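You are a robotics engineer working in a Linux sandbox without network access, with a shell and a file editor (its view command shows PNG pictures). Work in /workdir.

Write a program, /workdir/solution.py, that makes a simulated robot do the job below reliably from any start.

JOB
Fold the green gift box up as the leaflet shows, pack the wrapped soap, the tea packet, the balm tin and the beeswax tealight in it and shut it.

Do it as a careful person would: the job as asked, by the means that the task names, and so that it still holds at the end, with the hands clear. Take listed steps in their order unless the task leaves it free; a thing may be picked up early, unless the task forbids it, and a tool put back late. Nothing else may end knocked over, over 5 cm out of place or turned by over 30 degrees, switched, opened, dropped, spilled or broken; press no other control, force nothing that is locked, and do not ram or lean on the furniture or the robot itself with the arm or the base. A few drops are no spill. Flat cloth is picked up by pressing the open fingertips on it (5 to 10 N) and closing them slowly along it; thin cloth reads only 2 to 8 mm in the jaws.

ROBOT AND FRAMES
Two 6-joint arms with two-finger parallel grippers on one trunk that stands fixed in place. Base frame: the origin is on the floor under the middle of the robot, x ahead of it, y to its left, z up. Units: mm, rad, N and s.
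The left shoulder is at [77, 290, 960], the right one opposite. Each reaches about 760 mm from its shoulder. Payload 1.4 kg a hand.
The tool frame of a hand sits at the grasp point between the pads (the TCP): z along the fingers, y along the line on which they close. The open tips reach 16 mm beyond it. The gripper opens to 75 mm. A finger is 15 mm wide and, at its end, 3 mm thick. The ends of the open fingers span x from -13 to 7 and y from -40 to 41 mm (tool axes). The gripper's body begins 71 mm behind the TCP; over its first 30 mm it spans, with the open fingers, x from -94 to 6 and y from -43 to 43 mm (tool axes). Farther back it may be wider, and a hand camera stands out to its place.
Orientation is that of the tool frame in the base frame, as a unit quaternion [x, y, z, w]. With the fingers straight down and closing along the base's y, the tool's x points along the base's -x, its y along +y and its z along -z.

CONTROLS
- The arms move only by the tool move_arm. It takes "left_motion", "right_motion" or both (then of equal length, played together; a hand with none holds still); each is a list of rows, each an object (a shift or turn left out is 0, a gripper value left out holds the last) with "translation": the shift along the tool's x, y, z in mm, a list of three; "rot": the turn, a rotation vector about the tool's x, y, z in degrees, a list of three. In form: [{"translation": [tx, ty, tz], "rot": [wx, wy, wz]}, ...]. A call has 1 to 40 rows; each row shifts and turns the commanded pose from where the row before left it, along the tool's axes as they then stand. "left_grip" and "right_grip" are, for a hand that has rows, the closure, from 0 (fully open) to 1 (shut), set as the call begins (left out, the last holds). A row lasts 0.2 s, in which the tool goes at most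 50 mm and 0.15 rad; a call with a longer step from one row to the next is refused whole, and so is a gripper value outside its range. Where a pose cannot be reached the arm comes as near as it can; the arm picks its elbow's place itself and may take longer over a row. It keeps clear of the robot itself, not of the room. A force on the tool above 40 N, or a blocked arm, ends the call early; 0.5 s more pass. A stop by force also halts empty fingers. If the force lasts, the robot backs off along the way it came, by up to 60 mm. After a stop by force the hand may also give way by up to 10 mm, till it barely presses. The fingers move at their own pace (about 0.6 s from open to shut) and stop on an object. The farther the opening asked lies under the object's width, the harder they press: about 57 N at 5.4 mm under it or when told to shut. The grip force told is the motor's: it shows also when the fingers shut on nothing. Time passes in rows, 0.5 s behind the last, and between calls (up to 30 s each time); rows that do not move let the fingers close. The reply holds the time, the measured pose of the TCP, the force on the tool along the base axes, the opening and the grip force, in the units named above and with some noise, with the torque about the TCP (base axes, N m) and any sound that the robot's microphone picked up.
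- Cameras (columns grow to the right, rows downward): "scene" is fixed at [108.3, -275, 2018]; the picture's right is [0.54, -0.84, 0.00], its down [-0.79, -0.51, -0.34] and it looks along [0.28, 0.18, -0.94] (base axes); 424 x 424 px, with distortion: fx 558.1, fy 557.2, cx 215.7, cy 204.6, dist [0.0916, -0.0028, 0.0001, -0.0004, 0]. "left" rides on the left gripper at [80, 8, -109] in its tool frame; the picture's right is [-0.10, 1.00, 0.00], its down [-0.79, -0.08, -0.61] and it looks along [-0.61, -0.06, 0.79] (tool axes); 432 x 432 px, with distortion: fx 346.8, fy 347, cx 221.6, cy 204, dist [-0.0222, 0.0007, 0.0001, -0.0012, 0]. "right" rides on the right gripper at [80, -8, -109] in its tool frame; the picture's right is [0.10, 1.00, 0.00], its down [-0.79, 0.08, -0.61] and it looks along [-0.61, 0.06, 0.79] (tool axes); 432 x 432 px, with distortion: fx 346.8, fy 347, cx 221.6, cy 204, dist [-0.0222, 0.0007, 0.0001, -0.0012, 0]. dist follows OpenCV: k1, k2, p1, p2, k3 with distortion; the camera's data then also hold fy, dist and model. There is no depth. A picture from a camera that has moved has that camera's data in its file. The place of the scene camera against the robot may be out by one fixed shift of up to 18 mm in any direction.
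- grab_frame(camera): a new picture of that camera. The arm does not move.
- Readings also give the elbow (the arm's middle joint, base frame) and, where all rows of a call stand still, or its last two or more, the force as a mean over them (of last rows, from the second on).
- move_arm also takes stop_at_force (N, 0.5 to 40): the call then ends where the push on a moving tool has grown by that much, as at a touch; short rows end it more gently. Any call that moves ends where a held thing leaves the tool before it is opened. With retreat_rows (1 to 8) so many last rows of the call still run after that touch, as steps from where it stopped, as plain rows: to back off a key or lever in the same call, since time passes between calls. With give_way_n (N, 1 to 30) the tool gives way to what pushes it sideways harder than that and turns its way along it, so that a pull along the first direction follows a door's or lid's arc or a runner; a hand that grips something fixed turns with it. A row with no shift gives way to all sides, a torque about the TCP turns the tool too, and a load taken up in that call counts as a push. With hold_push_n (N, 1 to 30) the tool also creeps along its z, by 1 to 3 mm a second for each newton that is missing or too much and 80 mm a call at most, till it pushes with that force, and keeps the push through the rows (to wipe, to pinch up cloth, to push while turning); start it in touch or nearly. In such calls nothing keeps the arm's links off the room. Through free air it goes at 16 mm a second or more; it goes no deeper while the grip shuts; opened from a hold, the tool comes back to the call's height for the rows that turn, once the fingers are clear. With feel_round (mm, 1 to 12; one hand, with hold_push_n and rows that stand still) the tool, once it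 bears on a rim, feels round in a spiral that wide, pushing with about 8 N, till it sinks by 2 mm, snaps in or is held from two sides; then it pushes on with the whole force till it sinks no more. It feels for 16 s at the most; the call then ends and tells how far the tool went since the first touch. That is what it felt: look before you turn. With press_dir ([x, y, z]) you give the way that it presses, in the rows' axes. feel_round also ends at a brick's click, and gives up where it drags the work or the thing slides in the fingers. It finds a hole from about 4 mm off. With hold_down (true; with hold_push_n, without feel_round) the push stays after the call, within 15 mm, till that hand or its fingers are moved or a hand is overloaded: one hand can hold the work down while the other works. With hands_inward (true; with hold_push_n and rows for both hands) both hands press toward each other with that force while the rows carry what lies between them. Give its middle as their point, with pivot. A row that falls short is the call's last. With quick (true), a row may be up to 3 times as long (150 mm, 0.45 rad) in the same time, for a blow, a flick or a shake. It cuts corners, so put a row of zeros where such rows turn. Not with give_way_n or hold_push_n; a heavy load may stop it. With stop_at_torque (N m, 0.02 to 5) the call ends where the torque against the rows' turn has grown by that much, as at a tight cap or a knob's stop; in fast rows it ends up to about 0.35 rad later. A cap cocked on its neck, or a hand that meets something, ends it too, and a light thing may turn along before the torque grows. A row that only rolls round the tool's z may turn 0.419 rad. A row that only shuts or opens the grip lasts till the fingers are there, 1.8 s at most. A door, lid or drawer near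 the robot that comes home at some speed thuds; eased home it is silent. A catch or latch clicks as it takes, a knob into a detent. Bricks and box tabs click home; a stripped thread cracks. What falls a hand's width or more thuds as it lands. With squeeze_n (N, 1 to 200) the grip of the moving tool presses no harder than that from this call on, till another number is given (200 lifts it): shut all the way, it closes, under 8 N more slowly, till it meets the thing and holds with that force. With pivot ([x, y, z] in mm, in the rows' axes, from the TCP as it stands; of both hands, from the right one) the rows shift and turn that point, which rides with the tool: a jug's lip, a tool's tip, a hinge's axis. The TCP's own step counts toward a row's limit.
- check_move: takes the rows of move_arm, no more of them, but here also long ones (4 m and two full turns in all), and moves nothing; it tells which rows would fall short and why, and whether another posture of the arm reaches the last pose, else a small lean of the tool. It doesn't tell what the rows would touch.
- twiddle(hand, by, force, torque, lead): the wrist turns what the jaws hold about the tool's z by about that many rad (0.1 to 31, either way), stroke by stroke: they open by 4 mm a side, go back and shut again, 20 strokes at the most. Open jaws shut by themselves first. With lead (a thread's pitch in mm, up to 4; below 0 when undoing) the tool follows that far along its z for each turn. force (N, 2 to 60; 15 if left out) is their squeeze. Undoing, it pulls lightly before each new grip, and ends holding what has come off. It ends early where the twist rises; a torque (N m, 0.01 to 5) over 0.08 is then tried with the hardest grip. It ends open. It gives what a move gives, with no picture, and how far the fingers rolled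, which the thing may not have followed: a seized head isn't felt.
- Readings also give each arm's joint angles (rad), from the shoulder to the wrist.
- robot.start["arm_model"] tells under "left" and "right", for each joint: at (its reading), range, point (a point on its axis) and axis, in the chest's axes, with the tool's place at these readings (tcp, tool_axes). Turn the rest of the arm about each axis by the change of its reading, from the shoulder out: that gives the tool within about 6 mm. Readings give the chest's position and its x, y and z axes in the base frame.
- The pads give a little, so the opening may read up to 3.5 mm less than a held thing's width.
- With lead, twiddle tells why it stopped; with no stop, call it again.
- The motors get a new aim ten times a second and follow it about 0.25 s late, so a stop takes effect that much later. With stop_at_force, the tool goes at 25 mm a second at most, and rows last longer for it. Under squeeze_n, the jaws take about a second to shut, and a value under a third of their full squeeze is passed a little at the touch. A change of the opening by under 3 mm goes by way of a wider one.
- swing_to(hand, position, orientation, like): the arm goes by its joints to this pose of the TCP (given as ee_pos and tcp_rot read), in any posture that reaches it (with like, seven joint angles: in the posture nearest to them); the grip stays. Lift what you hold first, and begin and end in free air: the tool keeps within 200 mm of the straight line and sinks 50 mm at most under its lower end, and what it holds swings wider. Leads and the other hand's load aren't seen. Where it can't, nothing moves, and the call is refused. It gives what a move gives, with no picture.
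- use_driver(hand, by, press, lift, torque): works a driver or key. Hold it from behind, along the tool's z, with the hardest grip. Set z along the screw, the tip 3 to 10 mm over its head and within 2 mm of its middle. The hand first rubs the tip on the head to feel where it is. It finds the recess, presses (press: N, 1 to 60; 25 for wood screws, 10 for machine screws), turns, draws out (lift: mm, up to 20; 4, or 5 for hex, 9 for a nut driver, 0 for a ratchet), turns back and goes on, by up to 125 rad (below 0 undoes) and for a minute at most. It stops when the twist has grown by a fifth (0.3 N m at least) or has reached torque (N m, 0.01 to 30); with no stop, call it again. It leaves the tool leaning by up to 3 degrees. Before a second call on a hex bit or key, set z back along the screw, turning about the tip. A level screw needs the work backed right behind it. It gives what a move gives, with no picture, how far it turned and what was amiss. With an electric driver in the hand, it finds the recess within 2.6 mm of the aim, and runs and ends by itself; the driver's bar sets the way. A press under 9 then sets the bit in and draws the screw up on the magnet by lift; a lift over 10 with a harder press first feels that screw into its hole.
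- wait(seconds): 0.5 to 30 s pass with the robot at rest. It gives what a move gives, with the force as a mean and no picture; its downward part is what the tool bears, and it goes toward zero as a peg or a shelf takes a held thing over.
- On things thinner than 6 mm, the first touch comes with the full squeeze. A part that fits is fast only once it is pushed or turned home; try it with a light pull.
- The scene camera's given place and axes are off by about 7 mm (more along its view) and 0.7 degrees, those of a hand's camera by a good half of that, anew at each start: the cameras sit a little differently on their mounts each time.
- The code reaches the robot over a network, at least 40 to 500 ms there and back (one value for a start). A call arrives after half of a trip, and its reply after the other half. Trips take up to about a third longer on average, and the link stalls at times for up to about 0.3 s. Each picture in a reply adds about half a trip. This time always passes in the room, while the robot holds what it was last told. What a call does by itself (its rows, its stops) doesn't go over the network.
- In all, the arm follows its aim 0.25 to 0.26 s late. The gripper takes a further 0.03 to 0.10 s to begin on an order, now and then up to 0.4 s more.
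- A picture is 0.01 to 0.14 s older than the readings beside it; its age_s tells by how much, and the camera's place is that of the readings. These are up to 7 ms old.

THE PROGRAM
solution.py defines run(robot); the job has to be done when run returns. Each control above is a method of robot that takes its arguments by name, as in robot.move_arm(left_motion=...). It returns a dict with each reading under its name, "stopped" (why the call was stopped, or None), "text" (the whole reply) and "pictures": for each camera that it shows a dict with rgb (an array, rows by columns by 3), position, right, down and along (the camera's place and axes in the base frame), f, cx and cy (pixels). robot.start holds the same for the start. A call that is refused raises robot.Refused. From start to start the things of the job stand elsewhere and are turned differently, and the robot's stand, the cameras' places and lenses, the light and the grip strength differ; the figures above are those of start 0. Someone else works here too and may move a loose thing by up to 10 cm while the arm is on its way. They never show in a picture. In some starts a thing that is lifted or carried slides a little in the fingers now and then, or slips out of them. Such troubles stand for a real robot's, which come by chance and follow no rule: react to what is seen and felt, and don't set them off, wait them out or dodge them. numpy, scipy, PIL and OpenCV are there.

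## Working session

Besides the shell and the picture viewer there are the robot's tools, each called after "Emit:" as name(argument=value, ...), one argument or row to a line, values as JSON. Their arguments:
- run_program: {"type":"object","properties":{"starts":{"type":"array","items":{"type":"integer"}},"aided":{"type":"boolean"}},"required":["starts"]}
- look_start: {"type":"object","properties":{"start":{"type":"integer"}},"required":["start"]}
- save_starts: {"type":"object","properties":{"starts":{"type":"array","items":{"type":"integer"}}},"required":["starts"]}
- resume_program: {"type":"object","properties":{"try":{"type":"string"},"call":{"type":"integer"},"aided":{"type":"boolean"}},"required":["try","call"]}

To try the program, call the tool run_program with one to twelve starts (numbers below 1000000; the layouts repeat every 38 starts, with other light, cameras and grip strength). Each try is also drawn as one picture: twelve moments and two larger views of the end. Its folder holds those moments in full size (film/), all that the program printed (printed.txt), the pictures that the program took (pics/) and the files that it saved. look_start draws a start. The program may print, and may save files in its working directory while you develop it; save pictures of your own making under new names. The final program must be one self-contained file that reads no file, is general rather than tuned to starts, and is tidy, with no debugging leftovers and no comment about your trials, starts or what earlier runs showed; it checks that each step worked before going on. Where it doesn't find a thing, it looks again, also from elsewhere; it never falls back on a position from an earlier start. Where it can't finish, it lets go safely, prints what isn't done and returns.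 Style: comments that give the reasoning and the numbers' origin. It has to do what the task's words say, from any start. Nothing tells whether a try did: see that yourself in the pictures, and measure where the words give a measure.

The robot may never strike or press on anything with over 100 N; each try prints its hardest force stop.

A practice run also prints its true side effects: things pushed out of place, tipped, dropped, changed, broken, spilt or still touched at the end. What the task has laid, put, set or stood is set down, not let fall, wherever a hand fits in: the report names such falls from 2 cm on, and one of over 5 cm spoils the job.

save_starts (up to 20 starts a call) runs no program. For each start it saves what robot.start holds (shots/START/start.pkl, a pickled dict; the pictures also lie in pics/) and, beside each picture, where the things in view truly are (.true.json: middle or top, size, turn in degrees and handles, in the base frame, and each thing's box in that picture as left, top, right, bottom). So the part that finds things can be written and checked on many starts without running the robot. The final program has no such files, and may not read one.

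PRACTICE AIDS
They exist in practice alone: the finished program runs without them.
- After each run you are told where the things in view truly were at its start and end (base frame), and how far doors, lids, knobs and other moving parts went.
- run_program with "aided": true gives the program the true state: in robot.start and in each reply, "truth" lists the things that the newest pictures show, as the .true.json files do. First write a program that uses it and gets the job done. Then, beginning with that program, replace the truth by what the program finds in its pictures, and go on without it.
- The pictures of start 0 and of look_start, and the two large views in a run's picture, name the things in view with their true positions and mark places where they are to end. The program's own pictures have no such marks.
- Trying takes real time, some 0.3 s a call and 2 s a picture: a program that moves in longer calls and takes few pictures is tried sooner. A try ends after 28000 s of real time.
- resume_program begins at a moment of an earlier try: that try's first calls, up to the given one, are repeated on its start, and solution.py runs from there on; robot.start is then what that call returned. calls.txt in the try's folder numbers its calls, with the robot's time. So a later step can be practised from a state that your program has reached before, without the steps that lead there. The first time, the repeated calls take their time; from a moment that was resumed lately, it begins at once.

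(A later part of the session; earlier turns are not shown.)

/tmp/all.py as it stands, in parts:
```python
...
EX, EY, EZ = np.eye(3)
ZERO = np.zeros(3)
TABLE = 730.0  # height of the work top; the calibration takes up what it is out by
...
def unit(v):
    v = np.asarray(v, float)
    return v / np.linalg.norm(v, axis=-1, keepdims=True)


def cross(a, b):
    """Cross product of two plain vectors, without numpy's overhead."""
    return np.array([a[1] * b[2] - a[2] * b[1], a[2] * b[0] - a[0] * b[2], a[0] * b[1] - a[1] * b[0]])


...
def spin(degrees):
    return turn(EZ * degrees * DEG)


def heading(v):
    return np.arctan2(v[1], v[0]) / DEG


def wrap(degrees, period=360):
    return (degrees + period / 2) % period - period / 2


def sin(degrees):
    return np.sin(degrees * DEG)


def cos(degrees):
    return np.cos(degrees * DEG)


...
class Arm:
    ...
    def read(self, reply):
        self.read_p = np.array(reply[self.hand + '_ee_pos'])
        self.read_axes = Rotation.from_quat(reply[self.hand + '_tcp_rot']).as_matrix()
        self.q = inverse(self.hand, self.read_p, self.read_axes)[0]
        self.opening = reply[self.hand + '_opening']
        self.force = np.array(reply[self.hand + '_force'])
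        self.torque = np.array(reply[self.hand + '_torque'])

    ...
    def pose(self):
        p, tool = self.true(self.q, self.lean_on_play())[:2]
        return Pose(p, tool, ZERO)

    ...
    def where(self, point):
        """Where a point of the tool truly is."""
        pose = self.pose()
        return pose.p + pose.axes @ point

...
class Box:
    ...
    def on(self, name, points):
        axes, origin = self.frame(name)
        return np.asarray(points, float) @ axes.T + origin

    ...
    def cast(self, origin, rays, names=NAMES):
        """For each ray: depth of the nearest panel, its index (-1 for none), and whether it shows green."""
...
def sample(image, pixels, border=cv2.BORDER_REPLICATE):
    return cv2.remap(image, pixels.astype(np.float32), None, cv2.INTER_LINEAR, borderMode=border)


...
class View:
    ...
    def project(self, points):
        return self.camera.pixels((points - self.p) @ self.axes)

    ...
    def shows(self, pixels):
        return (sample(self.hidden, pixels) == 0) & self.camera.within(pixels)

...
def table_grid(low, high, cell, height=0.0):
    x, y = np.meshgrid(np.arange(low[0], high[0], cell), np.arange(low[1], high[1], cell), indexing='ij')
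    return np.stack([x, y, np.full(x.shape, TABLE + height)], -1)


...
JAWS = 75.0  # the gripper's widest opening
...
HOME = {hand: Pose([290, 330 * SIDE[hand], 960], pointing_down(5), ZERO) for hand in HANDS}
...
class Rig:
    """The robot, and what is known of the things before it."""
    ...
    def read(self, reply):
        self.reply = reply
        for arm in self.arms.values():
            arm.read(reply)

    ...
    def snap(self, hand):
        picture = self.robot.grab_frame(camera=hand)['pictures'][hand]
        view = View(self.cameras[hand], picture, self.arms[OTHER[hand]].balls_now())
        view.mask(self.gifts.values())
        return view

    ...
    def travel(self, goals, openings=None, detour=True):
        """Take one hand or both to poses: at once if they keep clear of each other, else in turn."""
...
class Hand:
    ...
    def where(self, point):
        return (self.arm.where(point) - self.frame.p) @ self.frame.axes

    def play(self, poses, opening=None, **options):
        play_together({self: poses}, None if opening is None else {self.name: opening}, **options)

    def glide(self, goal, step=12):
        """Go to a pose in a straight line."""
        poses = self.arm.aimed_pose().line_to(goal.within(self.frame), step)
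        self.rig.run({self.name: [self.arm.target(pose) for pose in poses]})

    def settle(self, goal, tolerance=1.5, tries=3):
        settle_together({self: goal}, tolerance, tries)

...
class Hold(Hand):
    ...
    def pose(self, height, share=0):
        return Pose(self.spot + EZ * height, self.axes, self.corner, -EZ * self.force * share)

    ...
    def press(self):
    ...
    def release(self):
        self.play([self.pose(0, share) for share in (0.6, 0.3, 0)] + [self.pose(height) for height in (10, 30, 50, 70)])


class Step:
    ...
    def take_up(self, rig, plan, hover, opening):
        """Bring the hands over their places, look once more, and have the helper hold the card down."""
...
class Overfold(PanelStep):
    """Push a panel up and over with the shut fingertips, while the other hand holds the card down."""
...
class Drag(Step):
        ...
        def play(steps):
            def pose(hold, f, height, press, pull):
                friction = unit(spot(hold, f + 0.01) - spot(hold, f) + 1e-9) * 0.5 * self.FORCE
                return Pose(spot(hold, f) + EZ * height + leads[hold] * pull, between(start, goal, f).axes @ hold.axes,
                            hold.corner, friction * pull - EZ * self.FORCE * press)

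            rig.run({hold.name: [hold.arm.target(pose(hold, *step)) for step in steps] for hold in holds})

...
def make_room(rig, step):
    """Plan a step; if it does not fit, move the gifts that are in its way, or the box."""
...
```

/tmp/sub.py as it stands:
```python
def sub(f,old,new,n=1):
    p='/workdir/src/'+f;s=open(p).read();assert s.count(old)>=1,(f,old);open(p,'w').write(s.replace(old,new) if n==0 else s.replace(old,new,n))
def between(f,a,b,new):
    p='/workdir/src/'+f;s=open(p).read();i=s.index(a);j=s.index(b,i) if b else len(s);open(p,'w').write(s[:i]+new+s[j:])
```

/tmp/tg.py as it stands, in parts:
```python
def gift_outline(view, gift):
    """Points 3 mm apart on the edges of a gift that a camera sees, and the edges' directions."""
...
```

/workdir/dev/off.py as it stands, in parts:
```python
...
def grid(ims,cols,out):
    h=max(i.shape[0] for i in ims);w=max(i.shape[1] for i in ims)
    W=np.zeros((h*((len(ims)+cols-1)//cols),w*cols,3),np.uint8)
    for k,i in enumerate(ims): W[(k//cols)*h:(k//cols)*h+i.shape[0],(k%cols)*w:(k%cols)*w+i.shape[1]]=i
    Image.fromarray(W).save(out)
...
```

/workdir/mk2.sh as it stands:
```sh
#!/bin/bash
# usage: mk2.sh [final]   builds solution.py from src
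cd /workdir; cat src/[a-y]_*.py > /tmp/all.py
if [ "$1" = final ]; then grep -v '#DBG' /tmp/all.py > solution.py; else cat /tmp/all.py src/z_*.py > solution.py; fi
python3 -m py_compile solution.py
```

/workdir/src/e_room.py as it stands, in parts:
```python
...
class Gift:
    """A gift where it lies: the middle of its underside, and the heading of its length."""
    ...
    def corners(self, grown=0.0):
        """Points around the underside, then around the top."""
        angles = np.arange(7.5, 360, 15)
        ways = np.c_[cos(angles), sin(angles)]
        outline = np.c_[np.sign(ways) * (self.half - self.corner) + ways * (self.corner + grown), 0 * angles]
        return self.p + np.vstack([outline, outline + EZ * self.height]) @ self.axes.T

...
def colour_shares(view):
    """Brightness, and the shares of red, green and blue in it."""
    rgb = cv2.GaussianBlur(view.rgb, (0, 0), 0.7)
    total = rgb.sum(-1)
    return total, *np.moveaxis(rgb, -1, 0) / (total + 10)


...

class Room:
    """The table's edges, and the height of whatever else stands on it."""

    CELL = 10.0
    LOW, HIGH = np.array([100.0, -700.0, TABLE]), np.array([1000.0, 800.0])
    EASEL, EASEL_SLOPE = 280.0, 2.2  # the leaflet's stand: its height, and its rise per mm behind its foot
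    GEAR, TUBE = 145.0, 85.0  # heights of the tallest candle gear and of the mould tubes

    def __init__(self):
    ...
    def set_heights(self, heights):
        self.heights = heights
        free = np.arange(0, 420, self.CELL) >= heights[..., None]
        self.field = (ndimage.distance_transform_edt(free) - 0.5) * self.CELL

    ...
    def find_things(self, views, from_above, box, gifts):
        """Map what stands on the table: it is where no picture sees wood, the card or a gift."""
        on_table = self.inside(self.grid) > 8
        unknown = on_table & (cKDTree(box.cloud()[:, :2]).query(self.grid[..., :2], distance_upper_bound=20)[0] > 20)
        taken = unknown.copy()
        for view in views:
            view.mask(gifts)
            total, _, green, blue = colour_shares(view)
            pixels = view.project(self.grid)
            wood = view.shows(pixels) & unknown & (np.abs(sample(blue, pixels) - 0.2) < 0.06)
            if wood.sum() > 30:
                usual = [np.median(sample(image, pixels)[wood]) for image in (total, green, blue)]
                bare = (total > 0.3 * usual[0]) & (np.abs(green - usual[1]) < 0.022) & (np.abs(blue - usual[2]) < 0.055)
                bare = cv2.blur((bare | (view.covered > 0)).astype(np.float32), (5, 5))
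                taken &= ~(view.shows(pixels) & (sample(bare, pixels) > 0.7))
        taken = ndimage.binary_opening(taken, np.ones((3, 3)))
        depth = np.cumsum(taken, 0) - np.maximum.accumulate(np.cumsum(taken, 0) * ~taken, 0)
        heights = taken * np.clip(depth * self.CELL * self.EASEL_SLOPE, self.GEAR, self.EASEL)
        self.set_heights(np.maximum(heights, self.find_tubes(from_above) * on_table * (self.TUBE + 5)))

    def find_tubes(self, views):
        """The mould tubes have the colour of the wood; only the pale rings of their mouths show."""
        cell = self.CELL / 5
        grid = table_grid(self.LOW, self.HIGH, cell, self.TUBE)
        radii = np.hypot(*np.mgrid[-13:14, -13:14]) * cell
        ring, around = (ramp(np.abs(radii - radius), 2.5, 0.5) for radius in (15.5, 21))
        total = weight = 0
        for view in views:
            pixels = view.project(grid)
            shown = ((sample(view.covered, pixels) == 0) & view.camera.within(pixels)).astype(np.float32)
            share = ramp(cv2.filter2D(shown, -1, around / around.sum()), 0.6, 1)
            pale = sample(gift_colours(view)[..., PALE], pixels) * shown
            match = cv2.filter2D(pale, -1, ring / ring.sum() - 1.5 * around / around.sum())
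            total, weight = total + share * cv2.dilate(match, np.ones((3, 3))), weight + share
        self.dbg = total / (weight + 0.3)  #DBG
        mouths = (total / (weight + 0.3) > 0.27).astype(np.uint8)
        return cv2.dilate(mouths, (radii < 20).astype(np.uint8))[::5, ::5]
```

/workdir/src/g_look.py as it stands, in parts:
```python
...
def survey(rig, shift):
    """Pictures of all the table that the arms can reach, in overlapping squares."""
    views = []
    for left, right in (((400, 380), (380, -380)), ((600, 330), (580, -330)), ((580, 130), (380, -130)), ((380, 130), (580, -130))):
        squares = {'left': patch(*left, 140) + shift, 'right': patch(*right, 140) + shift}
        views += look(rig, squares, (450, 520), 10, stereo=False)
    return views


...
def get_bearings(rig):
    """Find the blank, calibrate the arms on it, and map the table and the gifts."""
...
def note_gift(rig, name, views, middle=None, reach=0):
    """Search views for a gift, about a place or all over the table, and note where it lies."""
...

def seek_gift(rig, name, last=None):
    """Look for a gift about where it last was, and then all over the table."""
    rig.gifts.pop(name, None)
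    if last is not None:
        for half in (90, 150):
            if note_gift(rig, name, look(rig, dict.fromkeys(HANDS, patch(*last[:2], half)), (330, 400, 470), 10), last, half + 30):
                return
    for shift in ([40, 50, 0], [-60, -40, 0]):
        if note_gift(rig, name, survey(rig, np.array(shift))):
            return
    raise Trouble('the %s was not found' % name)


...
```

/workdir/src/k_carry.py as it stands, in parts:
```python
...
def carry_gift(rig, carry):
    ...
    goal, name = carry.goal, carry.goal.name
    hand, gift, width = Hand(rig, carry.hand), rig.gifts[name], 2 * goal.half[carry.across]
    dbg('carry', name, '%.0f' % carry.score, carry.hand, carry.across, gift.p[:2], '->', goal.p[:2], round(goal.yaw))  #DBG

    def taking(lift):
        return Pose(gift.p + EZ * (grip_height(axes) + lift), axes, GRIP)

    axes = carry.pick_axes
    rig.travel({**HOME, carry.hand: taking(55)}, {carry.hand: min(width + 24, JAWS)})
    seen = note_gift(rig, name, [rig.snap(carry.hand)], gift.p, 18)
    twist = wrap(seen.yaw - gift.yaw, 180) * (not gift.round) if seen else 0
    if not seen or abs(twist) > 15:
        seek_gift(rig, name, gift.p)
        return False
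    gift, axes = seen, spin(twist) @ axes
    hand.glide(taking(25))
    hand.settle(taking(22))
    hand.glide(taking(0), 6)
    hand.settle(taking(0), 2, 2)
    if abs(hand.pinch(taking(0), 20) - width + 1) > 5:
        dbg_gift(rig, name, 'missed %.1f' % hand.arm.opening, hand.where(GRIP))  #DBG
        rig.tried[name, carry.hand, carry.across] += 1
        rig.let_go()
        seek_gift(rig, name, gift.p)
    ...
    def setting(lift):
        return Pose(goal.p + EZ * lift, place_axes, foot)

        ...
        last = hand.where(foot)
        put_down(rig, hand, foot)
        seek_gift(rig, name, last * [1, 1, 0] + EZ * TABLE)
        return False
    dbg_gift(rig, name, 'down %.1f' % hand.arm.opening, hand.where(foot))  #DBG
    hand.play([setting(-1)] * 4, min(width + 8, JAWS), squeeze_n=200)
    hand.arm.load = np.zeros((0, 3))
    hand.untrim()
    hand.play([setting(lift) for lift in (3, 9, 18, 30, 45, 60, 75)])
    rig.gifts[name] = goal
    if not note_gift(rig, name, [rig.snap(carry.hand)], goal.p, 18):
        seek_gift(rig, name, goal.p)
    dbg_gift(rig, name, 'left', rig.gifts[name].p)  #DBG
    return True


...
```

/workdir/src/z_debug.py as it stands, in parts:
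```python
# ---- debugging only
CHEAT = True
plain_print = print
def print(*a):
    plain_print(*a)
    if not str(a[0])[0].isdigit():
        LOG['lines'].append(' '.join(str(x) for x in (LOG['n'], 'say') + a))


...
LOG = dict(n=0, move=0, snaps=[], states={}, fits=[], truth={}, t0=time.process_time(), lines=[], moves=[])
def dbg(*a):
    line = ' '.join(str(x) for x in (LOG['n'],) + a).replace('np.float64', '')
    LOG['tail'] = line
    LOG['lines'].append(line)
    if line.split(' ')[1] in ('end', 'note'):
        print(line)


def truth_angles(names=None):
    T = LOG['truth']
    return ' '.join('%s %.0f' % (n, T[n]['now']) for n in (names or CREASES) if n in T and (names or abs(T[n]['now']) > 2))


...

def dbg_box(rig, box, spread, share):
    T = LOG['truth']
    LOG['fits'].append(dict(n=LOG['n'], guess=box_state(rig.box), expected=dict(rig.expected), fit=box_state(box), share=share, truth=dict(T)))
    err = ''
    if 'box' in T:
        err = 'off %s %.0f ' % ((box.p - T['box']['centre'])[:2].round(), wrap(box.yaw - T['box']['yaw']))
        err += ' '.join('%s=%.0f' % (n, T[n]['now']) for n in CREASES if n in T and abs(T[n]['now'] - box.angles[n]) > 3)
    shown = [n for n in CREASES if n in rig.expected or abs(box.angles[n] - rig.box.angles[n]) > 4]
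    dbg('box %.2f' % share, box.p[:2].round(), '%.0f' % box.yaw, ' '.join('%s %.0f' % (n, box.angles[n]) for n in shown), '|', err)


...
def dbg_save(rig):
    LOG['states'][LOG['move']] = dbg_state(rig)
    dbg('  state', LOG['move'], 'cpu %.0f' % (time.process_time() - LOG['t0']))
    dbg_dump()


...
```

View /tmp/m.png

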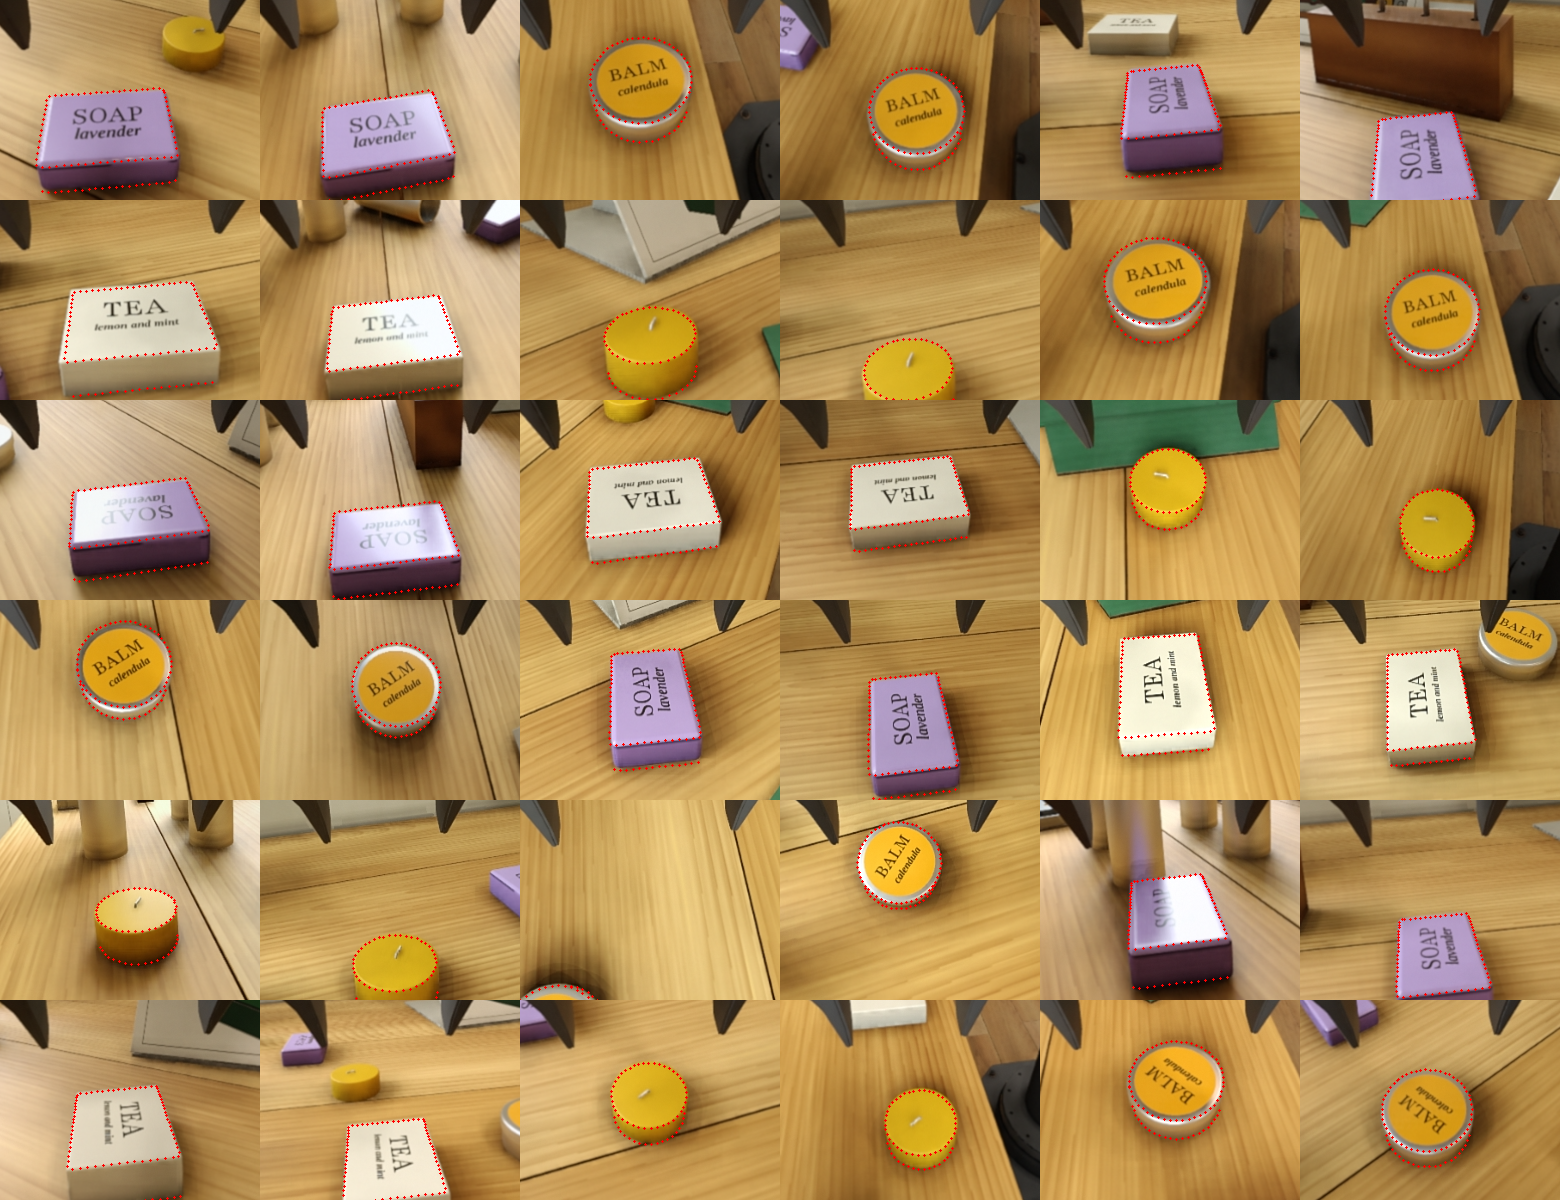

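```bash
cd /workdir; cat > /tmp/ed.py <<'EOF'
exec(open('/tmp/sub.py').read())
sub('e_room.py','class Room:','''def gift_outline(view, gift):
    """Points 3 mm apart on the level edges of a gift that a camera sees, and the edges' directions."""
    ring = gift.corners()[:24]
    lengths = np.r_[0, np.cumsum(np.linalg.norm(np.roll(ring, -1, 0) - ring, axis=1))]
    marks = np.arange(0, lengths[-1], 3)
    below, ahead = (np.column_stack([np.interp(at, lengths[:-1], axis, period=lengths[-1]) for axis in ring.T])
                    for at in (marks, marks + 0.1))
    ways = unit(ahead - below)
    facing = (np.cross(ways, EZ) * (view.p - below)).sum(1) > 0
    return np.vstack([below + EZ * gift.height, below[facing]]), np.vstack([ways, ways[facing]])


def trace_gift(view, gift, box):
    """Find a gift in a close-up, within 18 mm and 15 degrees of where it should be; None if it is not there.

    From so near, glare and shade spoil the colours, so it goes by the outline.
    """
    total, red, green, blue = colour_shares(view)
    layers = np.dstack([np.log(total + 30) / 0.03, blue / 0.005, (green - red) / 0.005])  # in units of the wood's grain
    down, right = np.gradient(cv2.GaussianBlur(layers, (0, 0), 1), axis=(0, 1))
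    # Each pixel's edge as a vector at twice its angle, so that both contrasts count alike; none is longer than 1.
    edges = np.dstack([(right ** 2 - down ** 2).sum(-1), 2 * (right * down).sum(-1)])
    edges /= 1 + (right ** 2 + down ** 2).sum(-1, keepdims=True)
    shifts = table_grid((-18, -18), (19, 19), 1.0, -TABLE).reshape(-1, 1, 3)
    best = 0.92, None  # a gift scores over 1; a wrong place that shares two of its sides, up to 0.85
    trace_gift.score = 0  #DBG
    for yaw in [0] if gift.round else gift.yaw + np.arange(-15, 16, 3):
        points, ways = gift_outline(view, Gift(gift.name, gift.p, yaw))
        pixels, (across, along) = view.project(points + shifts), unit(view.project(points + ways) - view.project(points)).T
        shown = view.shows(pixels) & (box.cast(view.p, points - view.p)[0] > 0.97)
        votes = shown * (sample(edges, pixels) * np.c_[along ** 2 - across ** 2, -2 * across * along]).sum(-1)
        side = np.eye(4)[np.round((heading(ways.T) - yaw) / 90).astype(int) % 4]
        scores = votes.sum(1) / (shown.sum(1) + 5) + 0.5 * np.sort(votes @ side / (shown @ side + 2))[:, 1]
        trace_gift.score = max(trace_gift.score, scores.max())  #DBG
        if scores.max() > best[0]:
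            best = scores.max(), Gift(gift.name, gift.p + shifts[scores.argmax(), 0], yaw)
    return best[1]


class Room:''')
sub('e_room.py','''        self.set_heights(np.maximum(heights, self.find_tubes(from_above) * on_table * (self.TUBE + 5)))
''','''        tubes = self.find_tubes(from_above) * on_table
        # The tubes stand in a group past the gifts, and one may have been missed: keep above all from the first one on.
        past = self.grid[0, :, 1] > max([gift.p[1] + 25 for gift in gifts] + [box.corners()[:, 1].max()])
        tubes |= np.maximum.accumulate(tubes.any(0) & past) & on_table
        self.set_heights(np.maximum(heights, tubes * (self.TUBE + 5)))
''')
sub('e_room.py','''        return cv2.dilate(mouths, (radii < 20).astype(np.uint8))[::5, ::5]''','''        return cv2.dilate(mouths, (radii < 20).astype(np.uint8))[::5, ::5] > 0''')
sub('g_look.py','''    for left, right in (((400, 380), (380, -380)), ((600, 330), (580, -330)), ((580, 130), (380, -130)), ((380, 130), (580, -130))):
''','''    for left, right in (((400, 380), (380, -380)), ((480, 500), (480, -250)), ((600, 330), (580, -330)),
                        ((580, 130), (380, -130)), ((380, 130), (580, -130))):
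''')
sub('g_look.py','''def seek_gift(''','''def confirm_gift(rig, hand, gift):
    """Look at a gift from the hand that is over it, and note where it lies."""
    seen = trace_gift(rig.snap(hand), gift, rig.box)
    dbg_traced(gift, seen)  #DBG
    if seen:
        rig.gifts[gift.name] = seen
    return seen


def seek_gift(''')
sub('k_carry.py','''taking(55)}, {carry.hand: min(width + 24, JAWS)})
    seen = note_gift(rig, name, [rig.snap(carry.hand)], gift.p, 18)
    twist = wrap(seen.yaw - gift.yaw, 180) * (not gift.round) if seen else 0
    if not seen or abs(twist) > 15:
        seek_gift(rig, name, gift.p)
        return False
    gift, axes = seen, spin(twist) @ axes
''','''taking(48)}, {carry.hand: min(width + 24, JAWS)})
    seen = confirm_gift(rig, carry.hand, gift)
    if not seen:
        seek_gift(rig, name, gift.p)
        return False
    gift, axes = seen, spin((seen.yaw - gift.yaw) * (not gift.round)) @ axes
''')
sub('k_carry.py','''(3, 9, 18, 30, 45, 60, 75)])
    rig.gifts[name] = goal
    if not note_gift(rig, name, [rig.snap(carry.hand)], goal.p, 18):
        seek_gift(rig, name, goal.p)
''','''(3, 9, 18, 30, 42)])
    rig.gifts[name] = goal
    seen = confirm_gift(rig, carry.hand, goal)
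    hand.play([setting(lift) for lift in (58, 75)])
    if not seen:
        seek_gift(rig, name, goal.p)
''')
sub('z_debug.py','def dbg_box(','''def dbg_traced(gift, seen):
    t = LOG['truth'].get(gift.name)
    dbg('  traced', gift.name, '%.2f' % trace_gift.score, gift.p, round(gift.yaw), seen and seen.p - gift.p, seen and round(seen.yaw), '|', t and (t['centre'], t['yaw']))


def dbg_box(''')
sub('z_debug.py','CHEAT = True','CHEAT = False')
EOF
python3 /tmp/ed.py
sed -i 's/    def note_gift(rig,name,views,middle=None,reach=0): return rig.gifts\[name\]/&\n    def confirm_gift(rig,hand,gift): trace_gift(rig.snap(hand),gift,rig.box);return gift/' /tmp/dry.py
cat > src/z_x.py <<'EOF'

def plain_run(robot):
    rig = Rig(robot)
    get_bearings(rig)
    dbg_save(rig)
    step = Overfold(rig.box, 'top', 155)
    plan = make_room(rig, step)
    way = plan.way
    self = step
    length, lift = 55.3, 4.0
    hand, hold = self.take_up(rig, plan, self.pose(way, self.before + [0, 50]), 0)
    out = []

    def radial(angle):
        return self.out * cos(angle) + EZ * sin(angle)
    for tilt in (-3, -10, -20):
        way = way[:3] + (tilt,)

        def tip():
            offset = hand.where(self.pose(way, ZERO).point) - self.crease
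            return np.array([offset @ self.out, offset[2]])
        for down, first, squeeze in ((4, 6.5, 6.5), (4, 8.5, 6.5), (2.5, 6.5, 6.5), (4, 10, 8), (2.5, 8, 5)):
          try:
            hand.glide(self.pose(way, [length + 12, 6]))
            hand.settle(self.pose(way, [length + 12, 3]), 2.5)
            approach = ((8, .15), (5, .4), (2, .6), (1, .8), (1, 1), (1, 1), (1, 1))
            hand.play([self.pose(way, [length + 10, z]) for z in (1, -1, -3)]
                      + [self.pose(way, [length + gap, -1.5], -EZ * down - radial(0) * force * first) for gap, force in approach])
            t0 = tip()
            felt = np.array([np.clip(t0[0] - length - 1, -3, 3), 0])
            hand.play([self.pose(way, self.tip(angle, 1.5) + felt, radial(angle + 90) * lift * angle / 50
                                 - radial(angle) * np.interp(angle, (0, 12), (first, squeeze))) for angle in (0, 3, 6, 10, 14, 18, 22, 22)])
            t1 = tip()
            dbg('note', way, down, first, squeeze, (t0 - [length + 1, 0]).round(1), t1.round(), truth_angles(['front', 'top', 'inner']))
            hand.play([self.pose(way, self.tip(22, 1.5) + felt, - radial(22) * squeeze * f) for f in (0.6, 0.3, 0)] + [self.pose(way, [length + d, 20]) for d in (6, 14)])
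          except Trouble as t:
            print('Trouble', t)
            hold.press()
    hold.release()
    rig.travel(HOME)
EOF
./mk2.sh; python3 /tmp/dry.py start 2>&1 | tail -20
```

```text
57 note (0, -1, 0, -3) 4 6.5 6.5 [ 2.1 -1.3] [56. 18.] 
62 note (0, -1, 0, -3) 4 8.5 6.5 [ 2.1 -1.1] [56. 18.] 
67 note (0, -1, 0, -3) 2.5 6.5 6.5 [ 2.  -1.7] [56. 18.] 
72 note (0, -1, 0, -3) 4 10 8 [ 2.1 -1.3] [56. 19.] 
77 note (0, -1, 0, -3) 2.5 8 5 [ 2.1 -1.6] [56. 18.] 
82 note (0, -1, 0, -10) 4 6.5 6.5 [ 2.1 -1.2] [56. 19.] 
87 note (0, -1, 0, -10) 4 8.5 6.5 [ 2.2 -1. ] [56. 19.] 
92 note (0, -1, 0, -10) 2.5 6.5 6.5 [ 2.1 -1.6] [56. 19.] 
97 note (0, -1, 0, -10) 4 10 8 [ 2.2 -1.1] [56. 19.] 
102 note (0, -1, 0, -10) 2.5 8 5 [ 2.1 -1.5] [56. 18.] 
109 note (0, -1, 0, -20) 4 6.5 6.5 [ 2.2 -1.1] [56. 19.] 
116 note (0, -1, 0, -20) 4 8.5 6.5 [ 2.2 -1.1] [56. 18.] 
123 note (0, -1, 0, -20) 2.5 6.5 6.5 [ 2.  -1.8] [56. 18.] 
130 note (0, -1, 0, -20) 4 10 8 [ 2.1 -1.3] [56. 18.] 
137 note (0, -1, 0, -20) 2.5 8 5 [ 2. -2.] [56. 18.] 
140 end  cpu 15
rows 925 pics 26
```

Emit:
run_program(
  starts=[5,7,8,13],
  aided=true,
)

```text
start 5: the program ran to its end; ended at 256 s after 128 calls; force stops 0; side effects: none; picture: runs/061_start5/film.png
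truly, at the start (base frame, mm): green gift box middle [380.0, -82.0, 731.0], turned 14.0 degrees; wrapped soap middle [516.0, 149.0, 739.0], turned -24.0 degrees; green gift box inside top [379.0, -81.0, 733.0], turned 14.0 degrees; tea packet middle [337.0, 274.0, 739.0], turned -87.0 degrees; balm tin middle [456.0, 257.0, 739.0], turned -137.0 degrees; beeswax tealight middle [366.0, 406.0, 738.0], turned 63.0 degrees; green gift box left back ear middle [249.0, -19.0, 731.0], turned to 0.0 degrees (shut 90.0, open 0.0); green gift box left lid wing middle [237.0, 72.0, 731.0], turned to 0.0 degrees (shut 90.0, open 0.0); green gift box back wall middle [357.0, 8.0, 731.0], turned to -0.0 degrees (shut 90.0, open 0.0); green gift box left side middle [272.0, -110.0, 731.0], turned to -0.0 degrees (shut 90.0, open 0.0); green gift box lid middle [335.0, 94.0, 731.0], turned to -0.0 degrees (shut 90.0, open 0.0); green gift box lid flap middle [314.0, 176.0, 731.0], turned to 0.0 degrees (shut 90.0, open 0.0); green gift box right back ear middle [464.0, 35.0, 731.0], turned to 0.0 degrees (shut 90.0, open 0.0); green gift box left front ear middle [296.0, -202.0, 731.0], turned to -0.0 degrees (shut 90.0, open 0.0); green gift box right lid wing middle [431.0, 122.0, 731.0], turned to 0.0 degrees (shut 90.0, open 0.0); green gift box front wall middle [403.0, -173.0, 731.0], turned to -0.0 degrees (shut 90.0, open 0.0)
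truly, at the end (base frame, mm): green gift box middle [378.0, -78.0, 732.0], turned 14.0 degrees; wrapped soap middle [516.0, 149.0, 739.0], turned -24.0 degrees; green gift box inside top [378.0, -77.0, 733.0], turned 14.0 degrees; tea packet middle [337.0, 274.0, 739.0], turned -87.0 degrees; balm tin middle [456.0, 257.0, 739.0], turned -137.0 degrees; green gift box left front ear middle [294.0, -198.0, 732.0], turned to 0.1 degrees (shut 90.0, open 0.0); green gift box lid flap middle [313.0, 180.0, 732.0], turned to 0.0 degrees (shut 90.0, open 0.0); green gift box inner wall middle [415.0, -223.0, 733.0], turned to 1.2 degrees (shut 90.0, open 0.0); green gift box wall top middle [408.0, -196.0, 732.0], turned to 1.1 degrees (shut 90.0, open 0.0); green gift box front wall middle [401.0, -169.0, 732.0], turned to 0.5 degrees (shut 90.0, open 0.0); green gift box left side middle [271.0, -106.0, 732.0], turned to -0.0 degrees (shut 90.0, open 0.0); green gift box lid middle [334.0, 98.0, 731.0], turned to 0.1 degrees (shut 90.0, open 0.0); green gift box right lid wing middle [430.0, 126.0, 732.0], turned to 0.2 degrees (shut 90.0, open 0.0); green gift box left lid wing middle [236.0, 77.0, 732.0], turned to 0.2 degrees (shut 90.0, open 0.0); green gift box right front ear middle [509.0, -143.0, 732.0], turned to 0.0 degrees (shut 90.0, open 0.0); green gift box left back ear middle [248.0, -15.0, 732.0], turned to 1.2 degrees (shut 90.0, open 0.0)
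truly, parts that move: green gift box left back ear turns from 90 (shut) to 0 (open) degrees: 0 at the start, 0 to 1.3 on the way, 1.2 at the end; green gift box left lid wing turns from 90 (shut) to 0 (open) degrees: 0 at the start, 0 to 0.2 on the way, 0.2 at the end; green gift box back wall turns from 90 (shut) to 0 (open) degrees: -0 at the start, -0.1 to 1.2 on the way, -0.1 at the end; green gift box left side turns from 90 (shut) to 0 (open) degrees: -0 at the start, -0 to -0 on the way, -0 at the end; green gift box lid turns from 90 (shut) to 0 (open) degrees: -0 at the start, -0 to 1.2 on the way, 0.1 at the end; green gift box lid flap turns from 90 (shut) to 0 (open) degrees: 0 at the start, 0 to 0 on the way, 0 at the end; green gift box right back ear turns from 90 (shut) to 0 (open) degrees: 0 at the start, 0 to 1.3 on the way, 1.2 at the end; green gift box left front ear turns from 90 (shut) to 0 (open) degrees: -0 at the start, -0 to 0.1 on the way, 0.1 at the end
48 note (0, -1, 0, -3) 4 6.5 6.5 [-4.5  1.2] [49. 17.] front 4 top 5 inner 4
53 note (0, -1, 0, -3) 4 8.5 6.5 [-5.5  1.2] [49. 16.] front 5 top 4 inner 3
59 note (0, -1, 0, -3) 2.5 6.5 6.5 [-4.4  0.5] [49. 19.] front 6 top 4 inner 4
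64 note (0, -1, 0, -3) 4 10 8 [-6.1  1. ] [48. 16.] front 5 top 5 inner 5
69 note (0, -1, 0, -3) 2.5 8 5 [-6.3  0.8] [49. 18.] front 4 top 2 inner 2
74 note (0, -1, 0, -10) 4 6.5 6.5 [-6.7  1.8] [48. 15.] front 4 top 3 inner 2
80 note (0, -1, 0, -10) 4 8.5 6.5 [-7.2  1.6] [48. 16.] front 4 top 2 inner 2
85 note (0, -1, 0, -10) 2.5 6.5 6.5 [-6.5  1.2] [48. 18.] front 4 top 2 inner 2
90 note (0, -1, 0, -10) 4 10 8 [-7.8  2. ] [47. 17.] front 6 top 5 inner 4
96 note (0, -1, 0, -10) 2.5 8 5 [-7.7  1.8] [48. 16.] front 2 top 1 inner 1
103 note (0, -1, 0, -20) 4 6.5 6.5 [-7.6  2.7] [47. 15.] front 4 top 2 inner 1
108 note (0, -1, 0, -20) 4 8.5 6.5 [-8.7  2.5] [46. 15.] front 4 top 2 inner 2
113 note (0, -1, 0, -20) 2.5 6.5 6.5 [-8.5  2.4] [47. 12.] front 2 top 1 inner 1
120 note (0, -1, 0, -20) 4 10 8 [-9.7  2.8] [46. 13.] front 4 top 2 inner 2
125 note (0, -1, 0, -20) 2.5 8 5 [-9.6  2.1] [46. 17.] front 2 top 1 inner 1
128 end  cpu 9

start 7: the program ran to its end; ended at 314 s after 146 calls; force stops 0; side effects: none; picture: runs/061_start7/film.png
truly, at the start (base frame, mm): green gift box middle [515.0, -223.0, 731.0], turned 29.0 degrees; wrapped soap middle [446.0, 348.0, 739.0], turned 72.0 degrees; green gift box inside top [514.0, -221.0, 733.0], turned 29.0 degrees; tea packet middle [561.0, 81.0, 739.0], turned -144.0 degrees; balm tin middle [425.0, 141.0, 739.0], turned -47.0 degrees; beeswax tealight middle [519.0, 248.0, 738.0], turned 114.0 degrees; green gift box left lid wing middle [338.0, -108.0, 731.0], turned to 0.0 degrees (shut 90.0, open 0.0); green gift box lid flap middle [387.0, 11.0, 731.0], turned to 0.0 degrees (shut 90.0, open 0.0); green gift box lid middle [427.0, -63.0, 731.0], turned to -0.0 degrees (shut 90.0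, open 0.0); green gift box left back ear middle [373.0, -194.0, 731.0], turned to 0.0 degrees (shut 90.0, open 0.0); mould tube middle [452.0, 495.0, 772.0], turned -90.0 degrees; mould tube middle [452.0, 420.0, 772.0], turned -90.0 degrees; green gift box back wall middle [470.0, -141.0, 731.0], turned to -0.0 degrees (shut 90.0, open 0.0); green gift box right lid wing middle [514.0, -12.0, 731.0], turned to 0.0 degrees (shut 90.0, open 0.0); green gift box left side middle [417.0, -276.0, 731.0], turned to 0.0 degrees (shut 90.0, open 0.0); mould tube middle [537.0, 495.0, 772.0], turned -90.0 degrees
truly, at the end (base frame, mm): green gift box middle [507.0, -220.0, 732.0], turned 27.0 degrees; wrapped soap middle [446.0, 348.0, 739.0], turned 72.0 degrees; green gift box inside top [506.0, -219.0, 733.0], turned 27.0 degrees; tea packet middle [561.0, 81.0, 739.0], turned -144.0 degrees; balm tin middle [425.0, 141.0, 739.0], turned -47.0 degrees; green gift box left side middle [407.0, -270.0, 732.0], turned to -0.0 degrees (shut 90.0, open 0.0); green gift box left back ear middle [366.0, -187.0, 732.0], turned to 1.0 degrees (shut 90.0, open 0.0); green gift box left front ear middle [450.0, -355.0, 732.0], turned to 0.1 degrees (shut 90.0, open 0.0); green gift box left lid wing middle [334.0, -100.0, 732.0], turned to 0.2 degrees (shut 90.0, open 0.0); green gift box back wall middle [464.0, -136.0, 732.0], turned to -0.1 degrees (shut 90.0, open 0.0); green gift box front wall middle [549.0, -304.0, 732.0], turned to 0.7 degrees (shut 90.0, open 0.0); green gift box wall top middle [561.0, -329.0, 732.0], turned to 0.8 degrees (shut 90.0, open 0.0); green gift box inner wall middle [574.0, -353.0, 733.0], turned to 0.9 degrees (shut 90.0, open 0.0); green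 gift box lid middle [425.0, -57.0, 732.0], turned to 0.1 degrees (shut 90.0, open 0.0); green gift box lid flap middle [387.0, 18.0, 732.0], turned to 0.0 degrees (shut 90.0, open 0.0); wick pin middle [682.0, 403.0, 800.0], turned -90.0 degrees
truly, parts that move: green gift box left lid wing turns from 90 (shut) to 0 (open) degrees: 0 at the start, 0 to 0.2 on the way, 0.2 at the end; green gift box lid flap turns from 90 (shut) to 0 (open) degrees: 0 at the start, 0 to 0 on the way, 0 at the end; green gift box lid turns from 90 (shut) to 0 (open) degrees: -0 at the start, -0 to 1.1 on the way, 0.1 at the end; green gift box left back ear turns from 90 (shut) to 0 (open) degrees: 0 at the start, 0 to 1 on the way, 1 at the end; green gift box back wall turns from 90 (shut) to 0 (open) degrees: -0 at the start, -0.1 to 1 on the way, -0.1 at the end; green gift box right lid wing turns from 90 (shut) to 0 (open) degrees: 0 at the start, 0 to 0.2 on the way, 0.2 at the end; green gift box left side turns from 90 (shut) to 0 (open) degrees: 0 at the start, 0 to 0 on the way, -0 at the end; green gift box left front ear turns from 90 (shut) to 0 (open) degrees: -0 at the start, -0 to 0.1 on the way, 0.1 at the end
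50 note (0, -1, 30, -3) 4 6.5 6.5 [ 1.5 -1.8] [48.  8.] front 3 top 2 inner 2
57 note (0, -1, 30, -3) 4 8.5 6.5 [ 0.7 -1.3] [48.  5.] front 3 top 3 inner 2
64 note (0, -1, 30, -3) 2.5 6.5 6.5 [-6.3 -0.9] [47. 11.] front 5 top 4 inner 3
69 note (0, -1, 30, -3) 4 10 8 [-1.8 -1.5] [46.  8.] front 4 top 3 inner 2
75 note (0, -1, 30, -3) 2.5 8 5 [-3.5 -1.3] [47.  9.] front 4 top 3 inner 2
81 note (0, -1, 30, -10) 4 6.5 6.5 [-0.2 -1.2] [46.  9.] front 3 top 1 inner 1
87 note (0, -1, 30, -10) 4 8.5 6.5 [ 1.3 -1.3] [45.  1.] front 1 top 1 inner 1
94 note (0, -1, 30, -10) 2.5 6.5 6.5 [-6.4 -0.7] [45.  9.] front 2 top 1 inner 1
101 note (0, -1, 30, -10) 4 10 8 [-1.7 -1.2] [44.  3.] front 1 top 1 inner 1
108 note (0, -1, 30, -10) 2.5 8 5 [-6.1 -0.9] [44.  8.] front 2 top 1 inner 1
115 note (0, -1, 30, -20) 4 6.5 6.5 [ 1.2 -0.9] [44.  3.] front 1 top 1 inner 1
122 note (0, -1, 30, -20) 4 8.5 6.5 [-10.5  -0.5] [43. 12.] front 2 top 1 inner 1
129 note (0, -1, 30, -20) 2.5 6.5 6.5 [-11.3  -0.4] [43. 10.] front 2 top 1 inner 1
136 note (0, -1, 30, -20) 4 10 8 [-7.9 -0.5] [43.  5.] front 1 top 1 inner 1
143 note (0, -1, 30, -20) 2.5 8 5 [-11.4  -0.4] [44.  5.] front 1 top 1 inner 1
146 end  cpu 8

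start 8: the program ran to its end; ended at 276 s after 132 calls; force stops 1, the hardest at 40 N; side effects: none; picture: runs/061_start8/film.png
truly, at the start (base frame, mm): green gift box middle [442.0, -123.0, 731.0], turned 18.0 degrees; wrapped soap middle [485.0, 229.0, 739.0], turned 50.0 degrees; green gift box inside top [442.0, -121.0, 733.0], turned 18.0 degrees; tea packet middle [409.0, 248.0, 739.0], turned -82.0 degrees; balm tin middle [322.0, 273.0, 739.0], turned 90.0 degrees; beeswax tealight middle [539.0, 147.0, 738.0], turned 138.0 degrees; green gift box left back ear middle [308.0, -69.0, 731.0], turned to 0.0 degrees (shut 90.0, open 0.0); green gift box left side middle [337.0, -158.0, 731.0], turned to 0.0 degrees (shut 90.0, open 0.0); green gift box back wall middle [413.0, -34.0, 731.0], turned to -0.0 degrees (shut 90.0, open 0.0); mould tube middle [352.0, 420.0, 772.0], turned -90.0 degrees; green gift box left lid wing middle [289.0, 21.0, 731.0], turned to 0.0 degrees (shut 90.0, open 0.0); mould tube middle [437.0, 420.0, 772.0], turned -90.0 degrees; green gift box lid flap middle [359.0, 130.0, 731.0], turned to 0.0 degrees (shut 90.0, open 0.0); green gift box lid middle [385.0, 50.0, 731.0], turned to -0.0 degrees (shut 90.0, open 0.0); green gift box left front ear middle [367.0, -248.0, 731.0], turned to -0.0 degrees (shut 90.0, open 0.0); mould tube middle [352.0, 495.0, 772.0], turned -90.0 degrees
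truly, at the end (base frame, mm): green gift box middle [428.0, -104.0, 732.0], turned 16.0 degrees; wrapped soap middle [485.0, 229.0, 739.0], turned 50.0 degrees; green gift box inside top [427.0, -102.0, 733.0], turned 16.0 degrees; tea packet middle [409.0, 248.0, 739.0], turned -82.0 degrees; balm tin middle [322.0, 273.0, 739.0], turned 90.0 degrees; beeswax tealight middle [539.0, 147.0, 738.0], turned 138.0 degrees; mould tube middle [352.0, 420.0, 772.0], turned -90.0 degrees; mould tube middle [437.0, 420.0, 772.0], turned -90.0 degrees; green gift box left front ear middle [347.0, -225.0, 732.0], turned to 0.0 degrees (shut 90.0, open 0.0); green gift box lid flap middle [355.0, 152.0, 732.0], turned to -0.0 degrees (shut 90.0, open 0.0); green gift box inner wall middle [469.0, -247.0, 733.0], turned to 0.9 degrees (shut 90.0, open 0.0); green gift box wall top middle [461.0, -221.0, 732.0], turned to 0.9 degrees (shut 90.0, open 0.0); green gift box left side middle [321.0, -134.0, 732.0], turned to 0.0 degrees (shut 90.0, open 0.0); green gift box front wall middle [453.0, -194.0, 732.0], turned to 0.7 degrees (shut 90.0, open 0.0); wick pin middle [582.0, 403.0, 800.0], turned -90.0 degrees; wick pin middle [582.0, 437.0, 800.0], turned -90.0 degrees
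truly, parts that move: green gift box left back ear turns from 90 (shut) to 0 (open) degrees: 0 at the start, 0 to 1.6 on the way, 1.4 at the end; green gift box left side turns from 90 (shut) to 0 (open) degrees: 0 at the start, 0 to 0 on the way, 0 at the end; green gift box back wall turns from 90 (shut) to 0 (open) degrees: -0 at the start, -0.1 to 1.6 on the way, -0 at the end; green gift box left lid wing turns from 90 (shut) to 0 (open) degrees: 0 at the start, 0 to 0.2 on the way, 0.2 at the end; green gift box lid flap turns from 90 (shut) to 0 (open) degrees: 0 at the start, 0 to 0 on the way, -0 at the end; green gift box lid turns from 90 (shut) to 0 (open) degrees: -0 at the start, -0 to 1.5 on the way, 0.2 at the end; green gift box left front ear turns from 90 (shut) to 0 (open) degrees: -0 at the start, -0 to -0 on the way, 0 at the end; green gift box inner wall turns from 90 (shut) to 0 (open) degrees: -0 at the start, -0 to 3.6 on the way, 0.9 at the end
49 note (0, -1, 30, -3) 4 6.5 6.5 [-2.8  1.1] [50. 15.] front 4 top 4 inner 3
54 note (0, -1, 30, -3) 4 8.5 6.5 [-5.1  1. ] [49. 15.] front 5 top 4 inner 4
60 note (0, -1, 30, -3) 2.5 6.5 6.5 [-5.2  0.9] [48. 14.] front 5 top 4 inner 4
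67 note (0, -1, 30, -3) 4 10 8 [-6.8  1. ] [46. 14.] front 5 top 4 inner 3
72 note (0, -1, 30, -3) 2.5 8 5 [-8.5  1. ] [47. 16.] front 3 top 2 inner 2
78 note (0, -1, 30, -10) 4 6.5 6.5 [-8.2  1.8] [46. 13.] front 4 top 2 inner 1
83 note (0, -1, 30, -10) 4 8.5 6.5 [-9.7  1.6] [46. 14.] front 3 top 1 inner 1
88 note (0, -1, 30, -10) 2.5 6.5 6.5 [-8.9  1.4] [45. 15.] front 3 top 1 inner 1
94 note (0, -1, 30, -10) 4 10 8 [-10.4   1.4] [41.  8.] front 2 top 1 inner 1
101 note (0, -1, 30, -10) 2.5 8 5 [-14.1   1.4] [42. 15.] front 2 top 1 inner 1
107 note (0, -1, 30, -20) 4 6.5 6.5 [-10.9   2.1] [40. 12.] front 2 top 1 inner 1
112 note (0, -1, 30, -20) 4 8.5 6.5 [-14.3   2.1] [41. 14.] front 2 top 1 inner 1
Trouble stopped in row 10 (right hand): the force on the tool passed its limit at 40 N (the readings are from after the stop)
122 note (0, -1, 30, -20) 4 10 8 [-24.5   2.7] [30.  9.] front 2 top 1 inner 1
129 note (0, -1, 30, -20) 2.5 8 5 [-24.2   3.1] [32. 12.] front 2 top 1 inner 1
132 end  cpu 8

start 13: the program ran to its end; ended at 271 s after 132 calls; force stops 1, the hardest at 40 N; side effects: none; picture: runs/061_start13/film.png
truly, at the start (base frame, mm): green gift box middle [372.0, -176.0, 731.0], turned 9.0 degrees; wrapped soap middle [520.0, 62.0, 739.0], turned -35.0 degrees; green gift box inside top [372.0, -174.0, 733.0], turned 9.0 degrees; tea packet middle [337.0, 174.0, 739.0], turned 0.0 degrees; balm tin middle [350.0, 286.0, 739.0], turned -37.0 degrees; beeswax tealight middle [544.0, 157.0, 738.0], turned -145.0 degrees; mould tube middle [352.0, 370.0, 772.0], turned -90.0 degrees; green gift box lid flap middle [333.0, 87.0, 731.0], turned to 0.0 degrees (shut 90.0, open 0.0); mould tube middle [437.0, 370.0, 772.0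], turned -90.0 degrees; green gift box left back ear middle [249.0, -100.0, 731.0], turned to 0.0 degrees (shut 90.0, open 0.0); green gift box left lid wing middle [245.0, -8.0, 731.0], turned to 0.0 degrees (shut 90.0, open 0.0); green gift box back wall middle [358.0, -83.0, 731.0], turned to -0.0 degrees (shut 90.0, open 0.0); green gift box lid middle [345.0, 4.0, 731.0], turned to -0.0 degrees (shut 90.0, open 0.0); mould tube middle [352.0, 445.0, 772.0], turned -90.0 degrees; green gift box left side middle [262.0, -193.0, 731.0], turned to -0.0 degrees (shut 90.0, open 0.0); green gift box right lid wing middle [444.0, 22.0, 731.0], turned to 0.0 degrees (shut 90.0, open 0.0)
truly, at the end (base frame, mm): green gift box middle [370.0, -165.0, 732.0], turned 9.0 degrees; wrapped soap middle [520.0, 62.0, 739.0], turned -35.0 degrees; green gift box inside top [370.0, -163.0, 733.0], turned 9.0 degrees; tea packet middle [337.0, 174.0, 739.0], turned 0.0 degrees; balm tin middle [350.0, 286.0, 739.0], turned -37.0 degrees; beeswax tealight middle [544.0, 157.0, 738.0], turned -145.0 degrees; mould tube middle [352.0, 370.0, 772.0], turned -90.0 degrees; green gift box left front ear middle [275.0, -275.0, 732.0], turned to 0.1 degrees (shut 90.0, open 0.0); green gift box inner wall middle [392.0, -312.0, 733.0], turned to 1.1 degrees (shut 90.0, open 0.0); green gift box wall top middle [388.0, -285.0, 732.0], turned to 1.1 degrees (shut 90.0, open 0.0); green gift box front wall middle [384.0, -258.0, 732.0], turned to 0.4 degrees (shut 90.0, open 0.0); green gift box left side middle [260.0, -182.0, 732.0], turned to -0.0 degrees (shut 90.0, open 0.0); wick pin middle [582.0, 353.0, 800.0], turned -90.0 degrees; green gift box right front ear middle [494.0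, -242.0, 732.0], turned to 0.1 degrees (shut 90.0, open 0.0); wick pin middle [582.0, 387.0, 800.0], turned -90.0 degrees; green gift box lid flap middle [330.0, 98.0, 732.0], turned to 0.0 degrees (shut 90.0, open 0.0)
truly, parts that move: green gift box lid flap turns from 90 (shut) to 0 (open) degrees: 0 at the start, 0 to 0 on the way, 0 at the end; green gift box left back ear turns from 90 (shut) to 0 (open) degrees: 0 at the start, 0 to 1.3 on the way, 1.3 at the end; green gift box left lid wing turns from 90 (shut) to 0 (open) degrees: 0 at the start, 0 to 0.2 on the way, 0.2 at the end; green gift box back wall turns from 90 (shut) to 0 (open) degrees: -0 at the start, -0.1 to 1.2 on the way, -0.1 at the end; green gift box lid turns from 90 (shut) to 0 (open) degrees: -0 at the start, -0 to 1.5 on the way, 0 at the end; green gift box left side turns from 90 (shut) to 0 (open) degrees: -0 at the start, -0 to -0 on the way, -0 at the end; green gift box right lid wing turns from 90 (shut) to 0 (open) degrees: 0 at the start, 0 to 0.5 on the way, 0.5 at the end; green gift box inner wall turns from 90 (shut) to 0 (open) degrees: -0 at the start, -0 to 4.9 on the way, 1.1 at the end
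50 note (0, -1, 0, -3) 4 6.5 6.5 [-4.7 -0.2] [49. 17.] front 5 top 4 inner 4
57 note (0, -1, 0, -3) 4 8.5 6.5 [-5.4 -0.2] [49. 18.] front 6 top 4 inner 4
63 note (0, -1, 0, -3) 2.5 6.5 6.5 [-5.4 -0.2] [48. 16.] front 5 top 4 inner 3
68 note (0, -1, 0, -3) 4 10 8 [-6.5  0. ] [46. 17.] front 6 top 6 inner 5
73 note (0, -1, 0, -3) 2.5 8 5 [-7.3 -0.2] [48. 16.] front 3 top 2 inner 2
79 note (0, -1, 0, -10) 4 6.5 6.5 [-7.6  0.5] [46. 17.] front 5 top 3 inner 3
84 note (0, -1, 0, -10) 4 8.5 6.5 [-8.8  0.7] [46. 16.] front 4 top 3 inner 2
89 note (0, -1, 0, -10) 2.5 6.5 6.5 [-8.4  0.4] [46. 19.] front 5 top 3 inner 2
94 note (0, -1, 0, -10) 4 10 8 [-9.8  0.3] [43. 16.] front 5 top 5 inner 4
100 note (0, -1, 0, -10) 2.5 8 5 [-11.    0.6] [45. 15.] front 2 top 1 inner 1
106 note (0, -1, 0, -20) 4 6.5 6.5 [-10.4   1.8] [44. 16.] front 4 top 2 inner 2
111 note (0, -1, 0, -20) 4 8.5 6.5 [-11.8   1.3] [44. 16.] front 3 top 2 inner 1
117 note (0, -1, 0, -20) 2.5 6.5 6.5 [-11.5   1.4] [43. 15.] front 4 top 2 inner 2
123 note (0, -1, 0, -20) 4 10 8 [-15.1   1.2] [39. 12.] front 3 top 1 inner 1
129 note (0, -1, 0, -20) 2.5 8 5 [-15.6   1.7] [40. 17.] front 2 top 1 inner 1
132 end  cpu 8
```

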